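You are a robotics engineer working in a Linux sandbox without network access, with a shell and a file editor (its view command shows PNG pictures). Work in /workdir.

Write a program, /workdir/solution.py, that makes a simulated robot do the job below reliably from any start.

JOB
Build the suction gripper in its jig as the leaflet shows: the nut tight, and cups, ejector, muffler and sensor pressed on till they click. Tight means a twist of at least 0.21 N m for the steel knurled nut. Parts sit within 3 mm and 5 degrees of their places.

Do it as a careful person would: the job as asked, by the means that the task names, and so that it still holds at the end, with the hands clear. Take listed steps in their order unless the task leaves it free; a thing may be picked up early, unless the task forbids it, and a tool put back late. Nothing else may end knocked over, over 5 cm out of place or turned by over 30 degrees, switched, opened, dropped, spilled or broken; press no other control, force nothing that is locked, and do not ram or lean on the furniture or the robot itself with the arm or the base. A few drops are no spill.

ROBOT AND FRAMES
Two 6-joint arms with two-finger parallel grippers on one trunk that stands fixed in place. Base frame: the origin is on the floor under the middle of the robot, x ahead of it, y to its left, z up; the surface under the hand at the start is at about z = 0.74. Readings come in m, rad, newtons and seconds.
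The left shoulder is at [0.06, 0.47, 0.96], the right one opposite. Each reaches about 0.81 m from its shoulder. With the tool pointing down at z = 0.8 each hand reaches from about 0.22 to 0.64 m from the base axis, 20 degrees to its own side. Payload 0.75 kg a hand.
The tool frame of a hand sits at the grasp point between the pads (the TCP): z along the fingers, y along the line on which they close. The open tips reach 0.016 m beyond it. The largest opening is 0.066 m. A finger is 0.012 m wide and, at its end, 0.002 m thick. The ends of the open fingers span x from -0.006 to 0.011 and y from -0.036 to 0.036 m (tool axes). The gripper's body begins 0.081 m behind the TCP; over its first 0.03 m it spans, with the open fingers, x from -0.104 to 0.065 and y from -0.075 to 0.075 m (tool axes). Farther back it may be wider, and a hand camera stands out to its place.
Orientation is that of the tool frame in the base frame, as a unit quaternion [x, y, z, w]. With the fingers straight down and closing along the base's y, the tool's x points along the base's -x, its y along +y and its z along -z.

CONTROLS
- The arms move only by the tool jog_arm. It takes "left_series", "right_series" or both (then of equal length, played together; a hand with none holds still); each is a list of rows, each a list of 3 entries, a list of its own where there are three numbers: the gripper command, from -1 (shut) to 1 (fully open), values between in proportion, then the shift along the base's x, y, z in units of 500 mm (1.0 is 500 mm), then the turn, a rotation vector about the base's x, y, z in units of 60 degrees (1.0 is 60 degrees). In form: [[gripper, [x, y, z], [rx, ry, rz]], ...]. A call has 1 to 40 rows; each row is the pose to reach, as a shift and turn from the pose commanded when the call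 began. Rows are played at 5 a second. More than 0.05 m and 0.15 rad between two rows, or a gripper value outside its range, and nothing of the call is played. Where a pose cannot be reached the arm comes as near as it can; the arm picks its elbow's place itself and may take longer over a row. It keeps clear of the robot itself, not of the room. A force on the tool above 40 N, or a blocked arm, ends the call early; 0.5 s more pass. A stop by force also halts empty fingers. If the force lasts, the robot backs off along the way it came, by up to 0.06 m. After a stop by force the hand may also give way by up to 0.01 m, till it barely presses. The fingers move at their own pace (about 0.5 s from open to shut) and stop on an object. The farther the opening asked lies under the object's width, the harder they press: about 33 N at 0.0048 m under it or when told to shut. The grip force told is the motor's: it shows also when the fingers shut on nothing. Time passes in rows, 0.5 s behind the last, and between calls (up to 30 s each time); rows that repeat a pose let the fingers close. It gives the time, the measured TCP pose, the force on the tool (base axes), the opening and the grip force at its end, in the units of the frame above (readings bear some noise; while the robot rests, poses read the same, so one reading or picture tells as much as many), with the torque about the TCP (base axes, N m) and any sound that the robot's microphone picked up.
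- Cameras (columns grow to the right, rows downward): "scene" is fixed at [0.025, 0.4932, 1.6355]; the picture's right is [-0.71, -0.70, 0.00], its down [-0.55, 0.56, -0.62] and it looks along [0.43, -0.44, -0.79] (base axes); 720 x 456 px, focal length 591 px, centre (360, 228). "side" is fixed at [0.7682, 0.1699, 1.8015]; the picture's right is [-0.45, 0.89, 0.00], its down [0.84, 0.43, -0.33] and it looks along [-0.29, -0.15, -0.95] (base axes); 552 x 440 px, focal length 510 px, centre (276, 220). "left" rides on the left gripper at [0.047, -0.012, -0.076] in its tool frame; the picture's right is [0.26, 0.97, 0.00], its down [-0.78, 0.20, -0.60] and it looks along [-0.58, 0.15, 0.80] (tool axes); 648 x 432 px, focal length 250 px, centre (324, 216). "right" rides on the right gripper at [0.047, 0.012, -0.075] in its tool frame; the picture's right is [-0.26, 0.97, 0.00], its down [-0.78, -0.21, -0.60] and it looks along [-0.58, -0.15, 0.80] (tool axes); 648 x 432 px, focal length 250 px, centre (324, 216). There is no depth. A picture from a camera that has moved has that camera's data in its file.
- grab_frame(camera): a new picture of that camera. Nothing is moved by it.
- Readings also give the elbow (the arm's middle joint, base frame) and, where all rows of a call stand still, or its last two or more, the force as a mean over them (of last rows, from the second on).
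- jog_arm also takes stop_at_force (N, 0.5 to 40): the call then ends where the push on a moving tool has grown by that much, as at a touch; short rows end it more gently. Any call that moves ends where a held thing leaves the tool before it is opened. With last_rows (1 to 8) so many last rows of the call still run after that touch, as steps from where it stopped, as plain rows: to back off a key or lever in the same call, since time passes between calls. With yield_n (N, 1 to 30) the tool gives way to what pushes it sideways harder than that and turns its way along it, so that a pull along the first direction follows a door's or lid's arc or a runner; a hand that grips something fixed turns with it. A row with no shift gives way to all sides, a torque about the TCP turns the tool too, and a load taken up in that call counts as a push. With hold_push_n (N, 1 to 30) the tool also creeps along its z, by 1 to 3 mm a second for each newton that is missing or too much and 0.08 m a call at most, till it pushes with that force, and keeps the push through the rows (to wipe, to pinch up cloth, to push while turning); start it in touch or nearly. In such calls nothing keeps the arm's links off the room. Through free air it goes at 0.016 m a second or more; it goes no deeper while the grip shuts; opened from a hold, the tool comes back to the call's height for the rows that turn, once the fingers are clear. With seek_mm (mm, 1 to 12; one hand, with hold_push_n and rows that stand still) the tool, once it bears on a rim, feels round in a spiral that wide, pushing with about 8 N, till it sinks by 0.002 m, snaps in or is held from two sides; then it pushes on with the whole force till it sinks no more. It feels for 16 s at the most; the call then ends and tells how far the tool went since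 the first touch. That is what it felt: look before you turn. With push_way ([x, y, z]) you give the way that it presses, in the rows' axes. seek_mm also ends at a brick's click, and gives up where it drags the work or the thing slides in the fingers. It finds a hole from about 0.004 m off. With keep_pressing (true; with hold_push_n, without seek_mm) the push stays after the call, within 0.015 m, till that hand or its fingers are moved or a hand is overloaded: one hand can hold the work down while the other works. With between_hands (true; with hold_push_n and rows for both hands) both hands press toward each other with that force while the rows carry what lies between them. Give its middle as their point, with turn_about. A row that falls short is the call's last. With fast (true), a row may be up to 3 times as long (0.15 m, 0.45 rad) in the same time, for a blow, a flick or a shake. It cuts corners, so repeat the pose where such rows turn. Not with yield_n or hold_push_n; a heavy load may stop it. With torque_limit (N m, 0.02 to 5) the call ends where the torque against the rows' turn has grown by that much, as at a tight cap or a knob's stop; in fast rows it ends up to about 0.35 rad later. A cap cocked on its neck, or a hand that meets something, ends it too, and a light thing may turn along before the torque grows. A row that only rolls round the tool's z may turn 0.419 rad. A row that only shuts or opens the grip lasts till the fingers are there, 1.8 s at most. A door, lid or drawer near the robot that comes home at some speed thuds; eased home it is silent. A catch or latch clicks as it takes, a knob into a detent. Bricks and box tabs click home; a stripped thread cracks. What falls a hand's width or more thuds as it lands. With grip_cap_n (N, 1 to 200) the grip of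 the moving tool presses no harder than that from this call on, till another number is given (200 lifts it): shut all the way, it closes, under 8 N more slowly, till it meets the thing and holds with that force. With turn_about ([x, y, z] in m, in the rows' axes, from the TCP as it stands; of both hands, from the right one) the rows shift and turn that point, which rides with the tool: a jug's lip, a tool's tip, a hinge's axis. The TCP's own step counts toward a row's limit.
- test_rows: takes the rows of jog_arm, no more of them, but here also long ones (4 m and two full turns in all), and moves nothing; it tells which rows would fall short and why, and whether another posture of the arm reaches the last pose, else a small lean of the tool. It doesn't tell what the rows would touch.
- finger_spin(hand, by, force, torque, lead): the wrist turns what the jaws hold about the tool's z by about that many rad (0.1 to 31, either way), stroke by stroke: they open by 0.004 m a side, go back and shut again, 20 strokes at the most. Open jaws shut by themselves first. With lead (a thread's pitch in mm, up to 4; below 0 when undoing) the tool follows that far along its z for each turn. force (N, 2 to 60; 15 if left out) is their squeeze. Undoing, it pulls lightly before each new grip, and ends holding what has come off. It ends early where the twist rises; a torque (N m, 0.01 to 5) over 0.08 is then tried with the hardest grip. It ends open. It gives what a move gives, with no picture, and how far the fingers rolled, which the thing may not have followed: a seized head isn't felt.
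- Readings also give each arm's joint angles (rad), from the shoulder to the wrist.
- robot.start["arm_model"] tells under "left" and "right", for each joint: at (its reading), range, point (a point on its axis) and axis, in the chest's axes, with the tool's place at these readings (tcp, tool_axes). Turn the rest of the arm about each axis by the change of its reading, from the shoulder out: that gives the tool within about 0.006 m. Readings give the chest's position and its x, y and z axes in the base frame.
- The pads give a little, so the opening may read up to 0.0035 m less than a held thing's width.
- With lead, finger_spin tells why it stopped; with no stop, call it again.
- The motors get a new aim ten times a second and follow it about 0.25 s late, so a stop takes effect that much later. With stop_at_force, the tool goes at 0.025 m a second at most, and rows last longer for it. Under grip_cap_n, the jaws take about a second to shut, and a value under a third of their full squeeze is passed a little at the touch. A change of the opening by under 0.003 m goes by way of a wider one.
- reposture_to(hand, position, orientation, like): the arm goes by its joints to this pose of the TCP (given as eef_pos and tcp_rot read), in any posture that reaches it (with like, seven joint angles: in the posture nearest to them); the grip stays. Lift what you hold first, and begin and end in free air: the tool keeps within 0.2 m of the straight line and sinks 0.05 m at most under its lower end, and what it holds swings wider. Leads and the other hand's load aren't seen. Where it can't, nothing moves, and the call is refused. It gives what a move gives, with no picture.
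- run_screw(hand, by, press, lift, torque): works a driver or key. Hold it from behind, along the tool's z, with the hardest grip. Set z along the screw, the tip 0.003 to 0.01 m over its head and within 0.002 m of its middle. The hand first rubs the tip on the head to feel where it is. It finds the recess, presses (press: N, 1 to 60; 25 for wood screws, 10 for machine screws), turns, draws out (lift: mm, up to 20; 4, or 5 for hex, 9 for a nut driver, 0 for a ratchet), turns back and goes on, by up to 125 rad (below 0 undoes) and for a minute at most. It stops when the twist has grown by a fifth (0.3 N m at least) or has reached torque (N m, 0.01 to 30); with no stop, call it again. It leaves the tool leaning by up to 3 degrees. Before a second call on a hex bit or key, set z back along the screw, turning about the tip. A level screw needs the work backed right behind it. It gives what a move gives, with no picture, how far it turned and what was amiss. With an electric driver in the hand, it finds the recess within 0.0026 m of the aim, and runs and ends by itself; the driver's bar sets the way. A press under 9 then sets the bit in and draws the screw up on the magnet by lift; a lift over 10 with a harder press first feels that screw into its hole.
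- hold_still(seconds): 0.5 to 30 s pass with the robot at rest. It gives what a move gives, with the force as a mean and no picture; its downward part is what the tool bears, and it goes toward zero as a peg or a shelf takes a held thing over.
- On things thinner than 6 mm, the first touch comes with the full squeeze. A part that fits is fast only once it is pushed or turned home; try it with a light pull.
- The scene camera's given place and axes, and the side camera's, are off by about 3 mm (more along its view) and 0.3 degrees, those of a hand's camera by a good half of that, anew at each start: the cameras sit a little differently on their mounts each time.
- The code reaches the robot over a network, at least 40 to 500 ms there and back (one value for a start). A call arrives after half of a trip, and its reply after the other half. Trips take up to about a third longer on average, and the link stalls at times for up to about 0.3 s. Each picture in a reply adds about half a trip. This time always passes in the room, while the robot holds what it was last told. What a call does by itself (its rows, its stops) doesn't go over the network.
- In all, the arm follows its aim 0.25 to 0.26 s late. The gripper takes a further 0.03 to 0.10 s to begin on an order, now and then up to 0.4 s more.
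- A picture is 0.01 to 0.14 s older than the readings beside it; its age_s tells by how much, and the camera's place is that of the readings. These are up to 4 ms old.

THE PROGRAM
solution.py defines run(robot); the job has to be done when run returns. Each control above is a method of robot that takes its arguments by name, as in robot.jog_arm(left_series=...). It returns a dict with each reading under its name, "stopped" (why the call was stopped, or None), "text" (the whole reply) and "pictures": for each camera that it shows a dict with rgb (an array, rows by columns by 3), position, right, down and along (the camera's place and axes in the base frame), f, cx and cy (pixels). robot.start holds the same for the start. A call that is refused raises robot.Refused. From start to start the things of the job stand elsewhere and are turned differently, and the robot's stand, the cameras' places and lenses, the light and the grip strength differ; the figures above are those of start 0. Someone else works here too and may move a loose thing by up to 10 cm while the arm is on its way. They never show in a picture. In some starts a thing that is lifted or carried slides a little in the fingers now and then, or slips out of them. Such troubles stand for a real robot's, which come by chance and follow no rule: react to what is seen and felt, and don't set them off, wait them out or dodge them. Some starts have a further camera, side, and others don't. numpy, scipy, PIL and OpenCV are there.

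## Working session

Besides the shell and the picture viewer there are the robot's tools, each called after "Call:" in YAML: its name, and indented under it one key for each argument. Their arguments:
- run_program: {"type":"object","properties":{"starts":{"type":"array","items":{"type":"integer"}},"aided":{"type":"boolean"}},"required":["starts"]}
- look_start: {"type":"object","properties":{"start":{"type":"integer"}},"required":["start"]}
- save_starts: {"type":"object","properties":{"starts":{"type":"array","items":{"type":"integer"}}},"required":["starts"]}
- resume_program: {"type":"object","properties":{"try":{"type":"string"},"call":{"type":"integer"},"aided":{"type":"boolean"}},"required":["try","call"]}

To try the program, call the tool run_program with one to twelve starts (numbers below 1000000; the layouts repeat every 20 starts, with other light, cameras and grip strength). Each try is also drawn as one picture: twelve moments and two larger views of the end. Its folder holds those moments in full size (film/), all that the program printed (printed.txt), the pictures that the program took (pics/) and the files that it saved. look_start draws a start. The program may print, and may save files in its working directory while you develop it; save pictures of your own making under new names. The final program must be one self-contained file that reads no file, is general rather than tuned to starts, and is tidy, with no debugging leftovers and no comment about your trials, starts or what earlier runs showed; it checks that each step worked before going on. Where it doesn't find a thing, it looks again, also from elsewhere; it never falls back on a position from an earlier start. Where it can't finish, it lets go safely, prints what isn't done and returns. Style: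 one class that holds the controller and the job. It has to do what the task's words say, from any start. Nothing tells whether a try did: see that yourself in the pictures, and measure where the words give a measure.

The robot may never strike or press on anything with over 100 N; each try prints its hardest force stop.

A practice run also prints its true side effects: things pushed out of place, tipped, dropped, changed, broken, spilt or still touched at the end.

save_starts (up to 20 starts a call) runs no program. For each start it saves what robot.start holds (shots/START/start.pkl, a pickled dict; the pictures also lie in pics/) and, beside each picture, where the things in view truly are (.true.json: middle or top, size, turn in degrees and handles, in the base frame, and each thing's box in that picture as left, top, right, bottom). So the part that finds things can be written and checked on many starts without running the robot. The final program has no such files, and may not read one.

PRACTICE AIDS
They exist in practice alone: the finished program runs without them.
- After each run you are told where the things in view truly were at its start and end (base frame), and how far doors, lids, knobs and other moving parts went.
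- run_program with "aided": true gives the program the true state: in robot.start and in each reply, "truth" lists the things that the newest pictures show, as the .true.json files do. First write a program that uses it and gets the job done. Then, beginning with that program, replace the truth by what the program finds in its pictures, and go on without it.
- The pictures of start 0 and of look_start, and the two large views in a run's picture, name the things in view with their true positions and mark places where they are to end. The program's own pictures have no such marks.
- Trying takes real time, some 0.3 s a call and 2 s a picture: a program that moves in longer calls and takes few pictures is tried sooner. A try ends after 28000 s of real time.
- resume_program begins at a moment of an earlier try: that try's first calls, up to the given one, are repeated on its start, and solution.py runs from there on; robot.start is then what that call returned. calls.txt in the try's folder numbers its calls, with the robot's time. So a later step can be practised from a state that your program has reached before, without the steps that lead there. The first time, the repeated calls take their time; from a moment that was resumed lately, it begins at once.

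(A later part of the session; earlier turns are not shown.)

```bash
cd /workdir; sed -n 1,420p src/f_builder.py
```

```text
# ---------------------------------------------------------------- the job

def handling(width, grip, entries, force=4.0, weight=0.0, holes=((0, 0),), ends=None):
    """Where a part is held and how wide it is there, the heights above its seat at which it meets a guide (mm), its
    weight where that counts (N), the places that have to find their guides, and the ends by which it is held when
    it lies on its side."""
    return SimpleNamespace(width=width * MM, grip=np.array(grip) * MM, entries=np.array(entries) * MM, force=force,
                           weight=weight, holes=np.array([(x, y, 0) for x, y in holes]) * MM,
                           slack=min(3, entries[-1] / 2) * MM, ends=ends and np.array(ends) * MM)


def stands(T):
    return lean_of(T) < 25 * DEG


def middle_of(part, T):
    return moved(T, (SKINS[part.name].min(0) + SKINS[part.name].max(0)) / 2)


def twins(T, period, step=15 * DEG):
    """The poses that are as good as this one for a part that looks alike each period of a turn (0: at any turn)."""
    return [T @ upright((0, 0, 0), yaw) for yaw in np.arange(0, FULL_TURN - 0.01, period or step)]


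def grasps_of(part, T, floor):
    """Poses of the hand in the axes of a part that rests at T: from above if it stands, else from all round. The
    fingertips stay off what it rests on."""
    how, grasps = HANDLING[part.name], []
    headings = {0: [0], FULL_TURN: [0, np.pi]}.get(part.period, np.arange(0, 360, 15) * DEG)
    holds = [(how.grip, how.width, headings if stands(T) else [0, np.pi])]
    if how.ends is not None and not stands(T):
        holds.append((how.grip + [how.ends.mean(), 0, 0], np.ptp(how.ends), [np.pi / 2, -np.pi / 2]))
    for grip, width, headings in holds:
        jaws, nearly_shut = fingers(width + 0.014), fingers(width + 0.004)
        tips = np.array([(x, y * (width / 2 + gap), 0.016) for x in (-MM, 9 * MM) for y in (1, -1) for gap in (0, 0.008)])
        for tilt in (np.arange(10, 51, 4) if stands(T) else np.arange(-180, 180, 5)) * DEG:
            for hand in (T @ hand_pose(grip, heading, tilt) for heading in headings):
                lift = (floor(moved(hand, tips)) - moved(hand, tips)[:, 2]).max() + 1.5 * MM
                hand = shifted(hand, lift * UP * (0 < lift < 6 * MM))
                if stands(T) or (hand[2, 2] < -0.45 and abs(hand[2, 1]) < 0.3
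                                 and gap_to(nearly_shut, hand, moved(T, SKINS[part.name])) > 0):
                    grasps.append(SimpleNamespace(hand=inverse(T) @ hand, width=width, jaws=jaws))
    return grasps


def lookouts_from(near):
    return sorted({near, *LOOKOUTS}, key=lambda spot: np.hypot(spot[0] - near[0], spot[1] - near[1]))


FULL_TURN = 2 * np.pi
HANDLING = {
    "flange": handling(40, (0, 0, 27), [8], weight=1.3),
    "stem": handling(16, (0, 0, 17), [10]),
    "frame": handling(28, (-35, -90, 6), [40, 20], 2.0, 2.7, STEM_PLACES),
    "nut": handling(31.6, (0, 0, 10), [3.5], weight=0.8),
    "ejector": handling(24, (0, 0, 16), [7], ends=(-31, 18.6)),
    "sensor": handling(26, (0, 0, 15), [7], ends=(-18, 18)),
    "muffler": handling(15, (0, 0, 30), [12]),
    "sleeve": handling(17.8, (0, 0, 13), [32]),
    "cup": handling(30, (0, 0, 23), [12]),
}
# The leaflet's steps: a part, what it sits on, and where in that thing's axes (mm). The nut is set on its thread.
LEAFLET = ([("flange", "jig", (0, 0, 10))] + [("stem", "jig", (*at, 22)) for at in STEM_PLACES]
           + [("frame", "jig", (0, 0, 44)), ("nut", "jig", (0, 0, 60.5)), ("ejector", "frame", (0, 52, 8)),
              ("sensor", "frame", (0, -52, 8)), ("muffler", "ejector", (6, 0, 13))]
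           + [(name, "jig", (*at, z)) for name, z in (("sleeve", 52), ("cup", 72)) for at in STEM_PLACES])
NUT_HOME, NUT_TILT, STROKE, TIGHT = 52 * MM, 32 * DEG, 45 * DEG, 0.21
HANDOVER_COST = 4
CLICKING = ("ejector", "sensor", "muffler", "cup")
LOOKS_ALIKE = {"flange": 0, "nut": 0, "stem": 0, "sleeve": 0, "cup": 0, "muffler": 0, "holder": np.pi / 2}
# The ways in which a part may lie when it has fallen.
FALLEN = {name: [rot_y(lean * DEG) for lean in leans] for name, leans in {
    "flange": (90, 122), "stem": (92,), "frame": (), "nut": (90, 180), "ejector": (90, 180), "sensor": (90, -90, 180),
    "muffler": (90,), "sleeve": (90,), "cup": (71, 85, 180)}.items()}
for box in ("ejector", "sensor"):
    FALLEN[box] += [rot_x(90 * DEG), rot_x(-90 * DEG)]
SKINS = {name: skin(shape) for name, shape in SHAPES.items()}
BENCH = ((0.22, 0.76), (-0.62, 0.62))
FREE_SPOTS = [(0.38, 0.0), (0.36, 0.14), (0.36, -0.14)]
LOOKOUTS = [(0.53, 0.02), (0.55, 0.33), (0.43, -0.2), (0.61, -0.22), (0.53, -0.38), (0.42, 0.2), (0.64, 0.2),
            (0.42, 0.45), (0.65, 0.45), (0.4, -0.4), (0.66, -0.42), (0.33, 0.0), (0.32, 0.25), (0.32, -0.25)]
FULL_OPENING = 0.066
SCATTER = np.array([0.5, 1.2, 1.8, 1.5, 1.3, 2]) * 1e-3


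class GripperBuilder:
    """Steers the two arms by their cameras and builds the gripper."""

    def __init__(self, robot):
        self.robot = robot
        self.things = []
        self.views = {}
        self.jig = None
        self.clicked = False
        self.left, self.right = self.arms = [self.new_arm(side) for side in ("left", "right")]
        self.take_readings(robot.start)
        for arm in self.arms:
            arm.aim = self.aim_for(arm, arm.q)

    def new_arm(self, side):
        hand, start = body([], np.eye(4), name="hand"), self.robot.start
        return SimpleNamespace(side=side, shoulder=SHOULDERS[side] + start["chest position"], hand=hand,
                               told_mount=inverse(read_pose(start, side)) @ told_pose(start["pictures"][side]),
                               camera=body([], camera_mount(side), parent=hand), bulk=hand_body(side), load=None,
                               errors=np.zeros(len(ERROR_SPREAD)), doubt=np.diag(ERROR_SPREAD ** 2), q=None, aim=None,
                               bias=np.zeros(6), last_look=None, opening=None, jaws=FULL_OPENING, parked=False, sure=False)

    def other(self, arm):
        return self.right if arm is self.left else self.left

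    # ------------------------------------------------------------ moving

    def take_readings(self, reply):
        self.reply = reply
        self.clicked |= any(sound in reply["text"] for sound in ("snap", "click", "heard: pop"))
        for arm in self.arms:
            joints = np.delete(reply[f"{arm.side}_joint angles"], 2) * JOINT_SIGNS[arm.side]
            self.note_pose(arm, read_pose(reply, arm.side), joints)
            opening = reply[f"{arm.side}_opening"]
            if arm.opening is None or abs(opening - arm.opening) > 0.25 * MM:
                arm.opening, arm.hand.shape = opening, fingers(opening)

    def note_pose(self, arm, T, joints):
        """Merges a reading of the tool's pose with one of the joints: each is rounded, in its own way."""
        weights = np.repeat([8, 0.85], 3)
        J = slopes_of(arm_pose, joints) * weights[:, None]
        miss = twist_between(arm_pose(joints), shifted(T, -arm.shoulder)) * weights
        arm.q = joints + np.linalg.solve(J.T @ J + np.eye(6), J.T @ miss)
        arm.hand.T = true_pose(arm, arm.q)

    def jog(self, arm, aims, **limits):
        """Plays joint aims as rows. Tells whether all of them were played."""
        arm.parked = False
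        steps = [arm.aim]
        for aim in aims:
            step = twist_between(arm_pose(steps[-1]), arm_pose(aim))
            count = int(max(np.linalg.norm(step[:3]) / 0.04, np.linalg.norm(step[3:]) / 0.12)) + 1
            steps += list(np.linspace(steps[-1], aim, count + 1)[1:])
        for first in range(1, len(steps), 40):
            start, rows = arm_pose(arm.aim), []
            for T in map(arm_pose, steps[first:first + 40]):
                rows.append([float(2 * arm.jaws / FULL_OPENING - 1), ((T[:3, 3] - start[:3, 3]) / 0.5).tolist(),
                             (rotation_vector(T[:3, :3] @ start[:3, :3].T) / (60 * DEG)).tolist()])
            self.take_readings(self.robot.jog_arm(**{f"{arm.side}_series": rows}, **limits))
            arm.aim = steps[first:first + 40][-1]
            whole = not (self.reply["stopped"] or "out of reach" in self.reply["text"] or "short by" in self.reply["text"])
            if not whole:
                arm.aim, arm.sure = self.aim_for(arm, arm.q), False
                break
        if arm.load and (arm.opening < 0.3 * arm.grasp.width or "left the tool" in self.reply["text"]):
            part, arm.load = arm.load, None
            self.leave(part, placed(part), 5)
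            raise RuntimeError(f"the {part.name} slipped out of the fingers")
        return whole

    def set_jaws(self, arm, opening):
        arm.jaws = float(np.clip(opening, 0, FULL_OPENING))
        self.jog(arm, [arm.aim] * 3)

    def give(self, arm, q):
        """How far the joints yield to each newton that acts on the load along x, y and z."""
        return arm_pose(q)[:3, :3] @ slopes_of(lambda q: arm_pose(q) @ pose(arm.load.T[:3, 3]), q)[:3] / STIFFNESS

    def aim_for(self, arm, q, way=0.0):
        """The aim under which the joints rest at q, or come to it while they move one way or the other."""
        sag = sag_of(q)
        if arm.load and HANDLING[arm.load.name].weight:
            sag = sag - HANDLING[arm.load.name].weight * self.give(arm, q)[2]
        return q - sag - arm.bias + way * drag_of(sag)

    def relax(self, arm):
        """Takes the strain off the joints, so that they stay where they are."""
        self.jog(arm, np.linspace(arm.aim, self.aim_for(arm, arm.q), 3)[1:])

    def glide(self, arm, goal, pitch=0.02, relax=True):
        """Goes straight to a pose."""
        start, path = arm.hand.T, [arm.q]
        turn = rotation_vector(start[:3, :3].T @ goal[:3, :3])
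        count = int(max(np.linalg.norm(goal[:3, 3] - start[:3, 3]) / pitch, np.linalg.norm(turn) / 0.1)) + 1
        for share in np.arange(1, count + 1) / count:
            T = shifted(start @ twist_pose(np.r_[0, 0, 0, share * turn]), share * (goal[:3, 3] - start[:3, 3]))
            path.append(joints_for(arm, T, path[-1][3]))
        return self.follow(arm, path, relax)

    def aims_along(self, arm, path):
        """The aims for a path of joint angles, each joint's leading it by its friction."""
        aims, way, turned_at = [], np.zeros(6), path[0]
        for q, ahead in zip(path, path[1:] + path[-1:]):
            way = np.where(np.abs(ahead - turned_at) > 0.0005, np.sign(ahead - turned_at), way)
            turned_at = np.where(way * (ahead - turned_at) > 0, ahead, turned_at)
            aims.append(self.aim_for(arm, q, way))
        return [(arm.aim + aims[0]) / 2, *aims]

    def follow(self, arm, path, relax=True):
        aims = self.aims_along(arm, path)
        whole = self.jog(arm, [*aims, *(np.linspace(aims[-1], self.aim_for(arm, path[-1]), 3) if relax else aims[-1:])])
        if whole and relax:
            arm.bias = np.clip(arm.bias + 0.35 * np.clip(arm.q - path[-1], -0.008, 0.008), -0.012, 0.012)
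        return whole

    def short_step(self, arm, goal, points, upward=1.3 * MM):
        """The step of the joints that brings points of the hand to their places. Each joint that moves adds its own
        scatter, while friction holds the others still, so only those are moved that are worth it."""
        def error(q):
            T = true_pose(arm, q)
            shifts = (moved(T, points) - moved(goal, points)) / [0.5 * MM, 0.5 * MM, upward] / len(points) ** 0.5
            return np.r_[shifts.ravel(), twist_between(goal, T)[3:] / (0.9 * DEG)]

        miss = -error(arm.q)
        J = np.array([error(arm.q + 1e-5 * step) + miss for step in np.eye(6)]).T / 1e-5
        scatter = np.c_[np.diag(SCATTER), np.linalg.pinv(slopes_of(arm_pose, arm.q))[:, :3] * 0.4 * MM]
        choices = []
        for code in range(1, 64):
            used = np.array([code >> k & 1 for k in range(6)], bool)
            step = np.zeros(6)
            step[used] = np.linalg.solve(J[:, used].T @ J[:, used] + np.eye(used.sum()) / 0.1 ** 2, J[:, used].T @ miss)
            choices.append((np.sum((miss - J @ step) ** 2) + np.sum((J[:, used] @ scatter[used]) ** 2), step))
        return min(choices, key=lambda choice: choice[0])[1]

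    def nudge(self, arm, goal, points):
        return self.follow(arm, list(np.linspace(arm.q, arm.q + self.short_step(arm, goal, points), 3)))

    def reached(self, arm, goal, points, beside, above):
        offsets = moved(arm.hand.T, points) - moved(goal, points)
        return np.hypot(*offsets.T[:2]).max() < beside and np.abs(offsets[:, 2]).max() < above

    def settle(self, arm, goal, points, beside, above=1.5 * MM):
        for _ in range(4):
            if self.reached(arm, goal, points, beside, above):
                return
            self.nudge(arm, goal, points)

    def regain_aim(self, arm):
        """Orders the arm's pose outright, in free air: rows only count from an aim, and a stop changes that."""
        aim = self.aim_for(arm, arm.q)
        T = shifted(arm_pose(aim), arm.shoulder)
        try:
            self.take_readings(self.robot.reposture_to(
                hand=arm.side, position=T[:3, 3].tolist(), like=np.insert(aim * JOINT_SIGNS[arm.side], 2, 0).tolist(),
                orientation=Rotation.from_matrix(T[:3, :3]).as_quat().tolist()))
        except self.robot.Refused:
            return
        arm.aim, arm.sure = aim, not self.reply["stopped"]

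    def travel(self, arm, goal):
        """Goes to a pose, as high as it takes to pass over everything."""
        cloud = self.obstacles(arm.load)
        start = arm.hand.T
        for level in min(start[2, 3], goal[2, 3]) + np.arange(0, 0.25, 0.015):
            ends = [self.within_reach(arm, shifted(T, max(0, level - T[2, 3]) * UP)) for T in (start, goal)]
            path = np.linspace(joints_for(arm, ends[0], arm.q[3]), joints_for(arm, ends[1]), 14)
            if all(min(self.gaps(arm, true_pose(arm, q), cloud)) > 0.02 for q in path):
                break
        if level > start[2, 3] + 2 * MM:
            self.glide(arm, ends[0], relax=False)
        if not arm.sure:
            self.regain_aim(arm)
        count = int(max(np.abs(path[-1] - path[0]) / [0.05, 0.06, 0.08, 0.12, 0.12, 0.12])) + 2
        self.follow(arm, list(np.linspace(arm.q, path[-1], count)))
        if level > goal[2, 3] + 2 * MM:
            self.glide(arm, goal)

    def within_reach(self, arm, T):
        wrist = wrist_place(from_shoulder(arm, T))
        excess = np.hypot(wrist[0], wrist[1]) - np.sqrt(0.594 ** 2 - wrist[2] ** 2)
        return shifted(T, -max(0, excess) * unit(wrist * [1, 1, 0]))

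    def heading_to(self, arm, point):
        return np.arctan2(point[1] - arm.shoulder[1], point[0] - arm.shoulder[0])

    def park(self, arm):
        if not arm.parked:
            self.travel(arm, hand_pose(np.array([0.36, 0.92 * arm.shoulder[1], TABLE + 0.2]), 0, 0))
            arm.parked = True

    # ------------------------------------------------------------ planning

    def obstacles(self, *left_out):
        clouds = [moved(placed(b), SKINS[b.name]) for b in self.things if not any(rides_on(b, o) for o in left_out)]
        return np.vstack(clouds + [np.zeros((0, 3))])

    def gaps(self, arm, T, cloud, jaws=None):
        """The room round the fingers with their load, and round the rest of the hand."""
        cloud = cloud[np.sum((cloud - moved(T, [0, 0, -0.05])) ** 2, axis=1) < 0.26 ** 2]
        tips = gap_to(jaws or arm.hand.shape, T, cloud)
        if arm.load and not jaws:
            tips = min(tips, gap_to(arm.load.shape, T @ arm.load.T, cloud))
        corners = moved(from_shoulder(arm, T), np.vstack([part.corners for part in arm.bulk]))
        platform = np.maximum(corners[:, 0] - 0.16, corners[:, 2] + 0.125).min()
        return tips, min(gap_to(arm.bulk, T, cloud), platform - 0.01)

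    def strain(self, arm, T, cloud, jaws, limit=np.inf):
        """A cost of working at a pose and of coming up to it: tilt, tight reach, a straight wrist, little room."""
        poses = [backed_off(T, distance) for distance in (0, 0.02, 0.05)]
        reach = max(np.linalg.norm(wrist_place(from_shoulder(arm, there))) - 0.002 * k for k, there in enumerate(poses))
        cost = (max(0, reach - 0.5) / 0.045) ** 2 + (max(0, reach - 0.565) / 0.018) ** 2
        cost += (np.arccos(-T[2, 2]) / (40 * DEG)) ** 2
        if reach > 0.592 or cost > limit:
            return np.inf
        joints = np.array([joints_for(arm, there) for there in poses])
        cost += (max(0, 0.35 - joints[:, 4].min()) / 0.15) ** 2 + joints[0, 3] ** 2 + 0.5 * joints[0, 5] ** 2
        if np.any(joints < JOINT_RANGE[0]) or np.any(joints > JOINT_RANGE[1]) or joints[:, 4].min() < 0.1 or cost > limit:
            return np.inf
        tips, bulk = np.min([self.gaps(arm, there, cloud, jaws) for there in poses], axis=0)
        if tips < 0.5 * MM or bulk < 2.5 * MM:
            return np.inf
        return cost + (max(0, 0.016 - bulk) / 0.005) ** 2 + (max(0, 0.004 - tips) / 0.002) ** 2

    def can_reach(self, arm, T):
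        q = joints_for(arm, T, arm.q[3])
        return (np.linalg.norm(wrist_place(from_shoulder(arm, T))) < 0.597 and q[4] > 0.05
                and np.all((q > JOINT_RANGE[0]) & (q < JOINT_RANGE[1])))

    def easiest(self, arm, poses, grasp, cloud, limit=np.inf):
        """Of some poses of a part, the one that suits a grasp best, and its cost."""
        best = (np.inf, None)
        for T in poses:
            cost = self.strain(arm, T @ grasp.hand, cloud, grasp.jaws, min(limit, best[0]))
            best = (cost, T) if cost < best[0] else best
        return best

    def plan(self, part, start, goals):
        """The easiest way for either arm to take a part from a pose to one of some others."""
        cloud, best = self.obstacles(part), SimpleNamespace(cost=np.inf)
        starts = twins(start, 0) if part.period == 0 and abs(start[2, 2]) > 0.9 else [start]
        for grasp in grasps_of(part, start, relief(self.apart_from(part))):
            for arm in self.arms:
                first, here = self.easiest(arm, starts, grasp, cloud, best.cost)
                if first < best.cost:
                    second, there = self.easiest(arm, goals, grasp, cloud, best.cost - first)
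                    if first + second < best.cost:
                        best = SimpleNamespace(cost=first + second, arm=arm, grasp=grasp, start=here, goal=there)
        return best

    def route(self, part, seats):
        """The first move on the easiest way to a seat: straight there, or to where the other hand can take over. A
        fallen part is stood on the table, or first laid where and how it can be stood up."""
        start, spots = placed(part), self.free_spots(part)
        if stands(start):
            goals, enough = seats, HANDOVER_COST + 2
            rests = [twins(spots[0], 0)] if part.period == 0 else [[T] for T in twins(spots[0], 0, 30 * DEG)]
        else:
            goals, enough = [T for spot in spots for T in twins(spot, 0)], 3 * HANDOVER_COST
            axes = start[:3, :3] if lean_of(start) < 100 * DEG else rot_y((35 if part.name == "flange" else 90) * DEG)
            rests = [[self.laid(part, T[:3, :3] @ axes, T[:3, 3])] for spot in spots for T in twins(spot, 0, 45 * DEG)]
        best = self.plan(part, start, goals)
        best.final = stands(start)
        if best.cost > enough:
            for first in sorted((self.plan(part, start, poses) for poses in rests), key=lambda plan: plan.cost):
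                if first.cost + HANDOVER_COST + 1 < best.cost:
                    first.cost += HANDOVER_COST + self.plan(part, first.goal, goals).cost
                    first.final = False
                    best = min(best, first, key=lambda plan: plan.cost)
        if not np.isfinite(best.cost):
            raise RuntimeError(f"no hand can bring the {part.name} to its place")
        return best

    def free_spots(self, part):
        """Places on the table with room round them; both hands reach the first."""
        cloud, spots = self.obstacles(part), []
        for middle in FREE_SPOTS:
            shifts = np.array([(x, y) for x in np.arange(-0.06, 0.061, 0.01) for y in np.arange(-0.1, 0.11, 0.01)])
            room = np.array([np.hypot(*(cloud[:, :2] - middle - shift).T).min() for shift in shifts])
            best = np.argmax(np.minimum(room, 0.075) - 0.3 * np.hypot(*shifts.T))
            spots.append(pose([*(middle + shifts[best]), TABLE]))
        return spots

    def laid(self, part, axes, point):
        """The pose of a part that is turned to these axes and rests on whatever is under a point."""
        place = point - middle_of(part, pose(axes=axes))
        return pose([*place[:2], resting_height(part.shape, axes, place, relief(self.apart_from(part)))], axes)

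    # ------------------------------------------------------------ seeing

    def picture(self, arm):
        picture = self.robot.grab_frame(camera=arm.side)["pictures"][arm.side]
        self.note_pose(arm, told_pose(picture) @ inverse(arm.told_mount), arm.q)
        return make_view(picture, arm.camera)

    def family(self, thing):
        return [thing] + [b for b in self.things if b is not thing and rides_on(b, thing)]

    def apart_from(self, thing):
        return [b for b in self.things if not rides_on(b, thing)]

    def calibrate_camera(self, arm):
        """Finds how the camera sits on the hand from where it sees the fingertips."""
        sightings = []
        for opening in (0.036, FULL_OPENING):
            self.set_jaws(arm, opening)
            view = self.picture(arm)
            sightings.append((view, finger_edges(view, arm.hand, arm.opening)))
        arm.camera.cov = spread(2, 0.17)
        refine(sightings, [arm.camera], [arm.camera.T], (5, 5, 4, 3, 2, 1.5, 1, 0.8, 0.7, 0.7))

    def look(self, arm, *things, view=None):
        """Corrects the poses of the hand and of these things by a picture. Tells whether it shows all of them."""
        view, hand = view or self.picture(arm), arm.hand
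        J = self.doubt_hand(arm)
        expected, scene = hand.T, self.things + [hand]
        for thing in things:
            thing.T = thing.prior
        anchors = [b for b in self.things if rides_on(b, self.jig) and not any(rides_on(b, t) for t in things)]
        anchored = bool(anchors) and visible_edges(view, anchors, scene).weight.sum() > 25
        if anchored and align(view, anchors, [hand], scene) < 0.35:
            hand.T, anchored = expected, False
        steady = anchored
        for thing in things:
            loose = not steady and not rides_on(thing, hand)
            before = hand.T
            if thing.parent is hand:
                self.track(view, thing, scene)
            else:
                align(view, self.family(thing), [thing] + [hand] * loose, scene)
            thing.seen = self.evidence(view, thing, scene) > 0.33
            steady |= loose and thing.seen
            if not thing.seen:
                thing.T, hand.T = thing.prior, before
```

```bash
cd /workdir; sed -n 420,760p src/f_builder.py
```

```text
                thing.T, hand.T = thing.prior, before
        seen = [thing for thing in things if thing.seen]
        shown = (anchors if anchored else []) + [b for b in self.things if any(rides_on(b, thing) for thing in seen)]
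        if shown:
            for _ in range(2):
                view.edges = visible_edges(view, shown, scene)
                cov = refine([(view, view.edges)], [hand] + seen, [expected] + [b.prior for b in seen], (1, 0.7, 0.7))
            gain = arm.doubt @ J.T @ np.linalg.inv(hand.cov)
            arm.errors = arm.errors + gain @ twist_between(expected, hand.T)
            arm.doubt = arm.doubt - gain @ (hand.cov - cov[:6, :6]) @ gain.T
            hand.T = true_pose(arm, arm.q)
        for thing in seen:
            if thing.parent is None or thing.parent is hand:
                thing.prior = thing.T
        return len(seen) == len(things)

    def track(self, view, part, scene):
        """Finds the load in the fingers: where it was, unless the picture speaks plainly for a slide."""
        fits = []
        for shift_mm, turn_deg, slide_mm, count in ((0.6, 1.2, 0, 2), (0.8, 6, 4, 8)):
            part.T, part.cov = part.prior, held_spread(part.prior, shift_mm, turn_deg)
            part.cov[:3, :3] += np.outer(placed(part)[2, :3], placed(part)[2, :3]) * (slide_mm * MM) ** 2
            align(view, [part], [part], scene, count)
            refine([(view, visible_edges(view, [part], scene))], [part], [part.prior], (1, 0.7, 0.7))
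            fits.append((self.evidence(view, part, scene), part.T))
        (stayed, part.T), (slid, T) = fits
        if slid > max(stayed + 0.04, 0.33):
            part.T = part.prior = T
        part.cov = held_spread(part.prior, 0.6, 1.2)

    def doubt_hand(self, arm):
        """Lets what was learned at the last look fade with the way gone since, and gives the hand its covariance."""
        fade = np.ones(len(ERROR_SPREAD))
        if arm.last_look is not None:
            fade[PASSING] = np.exp(-np.linalg.norm(arm.q - arm.last_look) - 0.02)
        arm.errors, arm.last_look = arm.errors * fade, arm.q
        arm.doubt = arm.doubt * np.outer(fade, fade) + np.diag(ERROR_SPREAD ** 2 * (1 - fade ** 2))
        J = slopes_of(lambda errors: true_pose(arm, arm.q, errors), arm.errors)
        arm.hand.T, arm.hand.cov = true_pose(arm, arm.q), J @ arm.doubt @ J.T
        return J

    def evidence(self, view, thing, scene):
        """From 0 to 1, how well a picture bears out the edges and the colours of a thing where it is thought to be."""
        bodies = self.family(thing)
        edges = visible_edges(view, bodies, scene)
        colours, thing.shown = resemblance(view, bodies, scene)
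        if edges.weight.sum() < 3:
            return 0.0
        _, pixels, normals, _ = edge_pixels(view, edges)
        offset, strength = nearest_edges(view, edges, pixels, normals, np.full(len(pixels), 1.3))
        edges.match = strength ** 2 / (strength ** 2 + 0.035 ** 2) * np.exp(-0.5 * (offset / 0.9) ** 2)
        return support(edges)[0] * colours ** 0.5

    def overlook(self, arm, spot, turn=0.0, tilt=12 * DEG, distance=0.31):
        """Goes to where the camera has a spot in plain view; if that is near the shoulder, from right above."""
        self.park(self.other(arm))
        spot, cloud = np.r_[spot, TABLE][:3], self.obstacles()
        tilt = min(tilt, (np.hypot(*(spot - arm.shoulder)[:2]) - 0.3) / distance - 17 * DEG)
        axes = hand_pose(spot, self.heading_to(arm, spot) + turn, tilt)[:3, :3]
        for further in np.arange(0, 0.11, 0.02):
            eye = spot - (distance + further) * axes @ np.array([-0.29, 0, 0.957])
            goal = self.within_reach(arm, pose(eye - axes @ arm.camera.T[:3, 3], axes))
            if min(self.gaps(arm, goal, cloud, fingers(FULL_OPENING))) > 0.02:
                break
        arm.jaws = FULL_OPENING
        self.travel(arm, goal)

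    def view_at(self, spot, *stance):
        """A picture of a spot, by the nearer hand, that keeps the pose from which it was taken."""
        arm = self.left if spot[1] > -0.02 else self.right
        self.overlook(arm, spot, *stance)
        view = self.picture(arm)
        self.look(arm, view=view)
        view.hand = body(arm.hand.shape, arm.hand.T, arm.hand.cov)
        view.camera = body([], arm.camera.T, parent=view.hand)
        return view

    def view_of(self, spot):
        if spot not in self.views:
            self.views[spot] = self.view_at(spot)
        return self.views[spot]

    def match(self, view, thing, area, level=None, count=3):
        """Poses for a thing in a picture with their merits, the best first: upright at a level, or lying in any way
        on whatever is there."""
        bodies, period = self.family(thing), LOOKS_ALIKE.get(thing.name, FULL_TURN)
        known, results, before = self.apart_from(thing), [], view.hand.T
        hidden = covered(view, known, 0.045 if level is None else np.inf) | covered(view, [view.hand])
        floor = relief(known) if level is None else lambda points: np.full(points.shape[:-1], level)
        rests = [np.eye(3)] + (FALLEN[thing.name] if level is None else [])
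        poses = [T for _, T in likely_poses(view, bodies, rests, period, area, hidden, floor, count)[:8]]
        if thing.seat is not None and all(low < at < high for at, (low, high) in zip(thing.seat[:2, 3], area)):
            poses.append(thing.seat)
        for T in poses:
            thing.T, thing.cov = T, resting_spread(T, period, 5, 5)
            align(view, bodies, [thing] + [view.hand] * (self.jig is None), known + [view.hand])
            results.append((self.evidence(view, thing, known + [view.hand]) * min(1, thing.shown + 0.3), thing.T))
            view.hand.T = before
        return sorted(results, key=lambda result: -result[0])

    def find(self, thing, near, level=TABLE):
        """Searches the bench for an upright thing, from a point outward, till it is plainly seen."""
        best = (0.0, None)
        for spot in lookouts_from(near):
            best = max([best, *self.match(self.view_of(spot), thing, BENCH, level)], key=lambda result: result[0])
            if best[0] > 0.55:
                break
        if best[0] < 0.4:
            raise RuntimeError(f"the {thing.name} was not found")
        self.leave(thing, best[1], 5)

    def fit_to_views(self, views, part, T, sink_mm, lean_deg):
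        """Fits a part to two pictures, from its pose in the first, which leaves its distance open. Gives its merit,
        how much outline it explains, and its pose."""
        known, hand = self.apart_from(part), views[1].hand
        before, sight = hand.T, unit(moved(inverse(T), placed(views[0].camera)[:3, 3]))
        part.T, part.cov = T, resting_spread(T, part.period, 1.5, 3, 0.3, lean_deg)
        part.cov[:3, :3] += np.outer(sight, sight) * (sink_mm * MM) ** 2
        align(views[1], [part], [part], known + [hand])
        for doubts in ((2, 1.5, 1), (1, 0.7, 0.7)):
            sightings = [(view, visible_edges(view, [part], known + [view.hand])) for view in views]
            refine(sightings, [part, hand], [T, before], doubts)
        merits, shown = np.array([(self.evidence(view, part, known + [view.hand]), part.shown) for view in views]).T
        hand.T = before
        return merits @ shown / max(shown.sum(), 1), sum(np.prod(support(e)) for _, e in sightings if len(e.points)), part.T

    def identify(self, views, part, point):
        """How a part lies near a point, from two close pictures: its merit and its pose. It may lean on something."""
        fits, area = [(0, 0.0, None)], [(middle - 0.025, middle + 0.025) for middle in point[:2]]
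        for pair in (views, views[::-1]):
            for _, T in self.match(pair[0], part, area, count=2)[:4]:
                for favour, sink_mm, lean_deg in ((1, 0.3, 0.3), (0.93, 8, 10)):
                    merit, explained, fitted = self.fit_to_views(pair, part, T, sink_mm, lean_deg)
                    fits.append((favour * merit * explained ** 0.4, merit, fitted))
        return max(fits, key=lambda fit: fit[0])[1:]

    def search(self, part):
        """Searches the bench for a part that may have fallen, and looks closely at what resembles it most."""
        sure = 0.45 if VIVID[part.shape[0].stuff] else 0.55
        best, leads, followed = (0.42, None), [], list(part.mistaken)
        for spot in lookouts_from((part.T[0, 3] - 0.04, part.T[1, 3])) + [None] * 3:
            if spot:
                leads += [(merit, middle_of(part, T)) for merit, T in self.match(self.view_of(spot), part, BENCH)]
            leads = [(merit, point) for merit, point in leads
                     if merit > 0.28 and min(np.hypot(*(point - arm.shoulder)[:2]) for arm in self.arms) < 0.73
                     and all(np.linalg.norm(point - other) > 0.02 for other in followed)]
            if leads:
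                followed.append(max(leads, key=lambda lead: lead[0])[1])
                views = [self.view_at(followed[-1], turn * DEG, 20 * DEG, 0.21) for turn in (-30, 30)]
                best = max(best, self.identify(views, part, followed[-1]), key=lambda result: result[0])
            if best[0] > sure:
                break
        if best[1] is None:
            raise LookupError(f"the {part.name} was not found")
        if best[0] <= sure:
            part.mistaken.append(middle_of(part, best[1]))
        return best[1]

    def find_again(self, part):
        """Searches for a part that is not where it was: first for what it stood in, then for the part itself."""
        self.views, stand = {}, part.parent
        if stand is not None and not rides_on(stand, self.jig):
            self.find(stand, tuple(placed(stand)[:2, 3]))
            if self.shows(self.view_of(tuple(placed(part)[:2, 3])), part):
                return
        part.period = LOOKS_ALIKE.get(part.name, FULL_TURN)
        self.leave(part, self.laid(part, placed(part)[:3, :3], middle_of(part, placed(part))), 5)
        self.things = self.apart_from(part)
        try:
            T = self.search(part)
        finally:
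            self.things.append(part)
        if part.period == 0 and abs(T[2, 2]) < 0.9:
            T = T @ upright((0, 0, 0), np.arctan2(-T[2, 1], -T[2, 0]))
        self.leave(part, T, 4)

    def shows(self, view, part):
        """Whether a picture shows a part where it should be."""
        known = self.apart_from(part) + [view.hand]
        copy = body(part.shape, placed(part), resting_spread(placed(part), part.period, 4, 3))
        align(view, [copy], [copy], known)
        return self.evidence(view, copy, known) > 0.4

    def leave(self, thing, T, doubt_mm):
        """Notes that a thing rests loose at a pose."""
        loose = (1, 2) if lean_of(T) > 3 * DEG else ()
        self.attach(thing, None, T, resting_spread(T, LOOKS_ALIKE.get(thing.name, 1), doubt_mm, doubt_mm, *loose))

    def attach(self, thing, parent, T, cov):
        thing.parent, thing.T, thing.prior, thing.cov = parent, T, T, cov

    def add(self, name, parent=None, at=(0, 0, 0)):
        thing = body(SHAPES[name], np.eye(4), name=name)
        thing.period, thing.seat, thing.mistaken = LOOKS_ALIKE.get(name, FULL_TURN), None, []
        self.attach(thing, parent, pose(np.array(at) * MM), spread([0.6, 0.6, 0.15], 0.2))
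        self.things.append(thing)
        return thing

    def survey(self):
        for arm in self.arms:
            self.park(arm)
            self.calibrate_camera(arm)
        self.view_of(LOOKOUTS[0])
        jig = self.add("jig")
        self.find(jig, LOOKOUTS[0])
        self.jig, self.views = jig, {}
        jig.T = upright(np.r_[jig.T[:2, 3], TABLE], yaw_of(jig.T))
        for arm in self.arms:
            for turn, tilt, distance in ((0, 12, 0.3), (-35, 25, 0.22), (35, 25, 0.22)):
                self.overlook(arm, jig.T[:3, 3], turn * DEG, tilt * DEG, distance)
                self.look(arm)
        for name, near, level in (("frame", 3, 0.014), ("flange", 2, 0), ("holder", 4, 0), ("ejector", 2, 0),
                                  ("sensor", 4, 0), ("nut", 2, 0), ("tray", 1, 0)):
            self.view_of(LOOKOUTS[near])
            thing = self.add(name)
            if name == "holder":
                self.add("muffler", thing, (0, 0, 2))
            if name == "tray":
                for kind, x in (("stem", 60), ("sleeve", 0), ("cup", -60)):
                    for y in TRAY_COLUMNS:
                        self.add(kind, thing, (x, y, 8))
            self.find(thing, LOOKOUTS[near], TABLE + level)
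            if name == "frame":
                self.leave(self.add("stand"), shifted(thing.T, -level * UP), 2)
        self.views = {}

    def named(self, name):
        return [thing for thing in self.things if thing.name == name]

    # ------------------------------------------------------------ handling

    def look_at(self, arm, part):
        """Looks at a resting part, together with what it stands in."""
        chain = [part.parent, part] if part.parent not in (None, self.jig) else [part]
        return self.look(arm, *chain)

    def pick(self, part, plan):
        """Takes a part up. Tells whether the hand has it."""
        arm, grasp = plan.arm, plan.grasp
        self.park(self.other(arm))
        self.turn_over(part, inverse(placed(part)) @ plan.start)

        def hand():
            return placed(part) @ grasp.hand

        arm.jaws = FULL_OPENING
        self.travel(arm, backed_off(hand(), 0.075))
        if not self.look_at(arm, part):
            return False
        arm.jaws = min(FULL_OPENING, grasp.width + 0.014)
        self.glide(arm, backed_off(hand(), 0.022))
        if not self.look_at(arm, part):
            return False
        self.settle(arm, backed_off(hand(), 0.022), [GRIP_POINT], 2 * MM, 3 * MM)
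        self.glide(arm, shifted(hand(), 0.5 * MM * UP), 0.005)
        self.look_at(arm, part)
        self.settle(arm, hand(), [GRIP_POINT], 1.2 * MM, 1.2 * MM)
        self.set_jaws(arm, 0)
        if abs(arm.opening - grasp.width + 0.001) > 0.004:
            self.set_jaws(arm, grasp.width + 0.014)
            self.glide(arm, backed_off(arm.hand.T, 0.05))
            return False
        loose = (1, 2) if lean_of(placed(part)) > 3 * DEG else ()
        part.cov = resting_spread(placed(part), part.period == FULL_TURN, 1.2, 3, *loose)
        self.look_at(arm, part)
        held = inverse(arm.hand.T) @ placed(part)
        self.attach(part, arm.hand, held, held_spread(held, 0.6, 1.2))
        arm.load, arm.grasp = part, grasp
        self.glide(arm, shifted(arm.hand.T, 0.025 * UP), 0.008)
        return True

    def let_go(self, arm, parent, T, cov):
        part, arm.load = arm.load, None
        self.relax(arm)
        self.set_jaws(arm, arm.grasp.width + 0.012)
        self.attach(part, parent, T, cov)
        self.glide(arm, backed_off(arm.hand.T, 0.05), 0.012)

    def set_down(self, arm, goal):
        """Stands or lays the load on the table."""
        part = arm.load
        self.travel(arm, backed_off(goal @ inverse(part.T), 0.03))
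        self.look(arm, part)
        self.glide(arm, shifted(goal, 5 * MM * UP) @ inverse(part.T), 0.01)
        for depth in np.array([1.5, 3.5, 5.5]) * MM:
            self.bear(arm, self.sinking(arm, self.height_of(part, goal) + depth), 0)
            if self.height_of(part, goal) > 0.6 * MM - depth:
                break
        T = pose([*placed(part)[:2, 3], goal[2, 3]], rot_z(yaw_of(placed(part) @ inverse(goal))) @ goal[:3, :3])
        self.let_go(arm, None, T, resting_spread(T, part.period == FULL_TURN, 2, 2))
        self.look(arm, part)
        self.leave(part, part.T, 4)

    def sinking(self, arm, drop, aside=0.0):
        """The step of the joints that takes the hand down."""
        return joints_for(arm, shifted(arm.hand.T, aside - drop * UP), arm.q[3]) - arm.q

    def bear(self, arm, step, force, sway=False):
        """Takes a step of the joints and then bears straight down with the load. A mere order to go deeper would
        push it outward. A swaying force helps it down a chamfer on which friction holds it."""
        count = int(np.linalg.norm(twist_between(arm_pose(arm.q), arm_pose(arm.q + step))[:3]) / (2.5 * MM)) + 2
        aims = self.aims_along(arm, list(np.linspace(arm.q, arm.q + step, count)))
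        pushes = [-force * share * UP for share in (0, 0.5, 1, 1)]
        if sway:
            axes = rot_z(self.heading_to(arm, arm.hand.T[:3, 3]))
            pushes += [axes @ [0.3 * np.cos(a) - 0.25, 0.15 * np.sin(a), -1] * force for a in np.arange(4, 15) * np.pi / 4]
            pushes += [-force * UP] * 2
        return self.jog(arm, [*aims, *(aims[-1] + np.array(pushes) @ self.give(arm, arm.q + step))])

    def height_of(self, part, seat):
        """How far the highest of a part's holes still is above its seat."""
        holes = HANDLING[part.name].holes
        return (moved(placed(part), holes) - moved(seat, holes))[:, 2].max()

    def work_down(self, arm, seat, stalls):
        """Works the load down its guides till it is home or stuck. Once it is in them, the grip is kept over the seat."""
        part = arm.load
        how = HANDLING[part.name]
        while stalls < 3 and not self.clicked:
            left = self.height_of(part, seat)
            if left < (how.slack if stalls else 1.5 * MM):
                return
            drop = 1 * MM if stalls else min(left, 12 * MM)
            aside = (moved(seat @ inverse(part.T), GRIP_POINT) - moved(arm.hand.T, GRIP_POINT)) * [1, 1, 0]
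            leaning = np.linalg.norm(aside) > 2 * MM and left < how.entries[0] - 3 * MM
            self.bear(arm, self.sinking(arm, drop, aside * leaning), how.force * (1 + 0.25 * stalls),
                      sway=stalls > 0 and not leaning)
            stalls = stalls + 1 if self.height_of(part, seat) > left - 1.5 * MM else 0

    def land(self, arm, guides, seat, entry, attempt):
        """Sets the load on a rim at some height above seat(). A touch swings the leaning hand outward, and friction
        locks it against going back, so it lands a little short; each further attempt lands a little elsewhere."""
        part = arm.load
        how = HANDLING[part.name]
        outward = unit((seat()[:3, 3] - arm.shoulder) * [1, 1, 0])
        spiral = 0.6 * attempt ** 0.5 * np.array([1.3 * np.cos(2.4 * attempt), 0.8 * np.sin(2.4 * attempt)])
        aside = ((spiral[0] - 1.2) * outward + spiral[1] * np.cross(UP, outward)) * MM

        def over(height):
            return shifted(seat(), (entry + height) * UP + aside) @ inverse(part.T)
```

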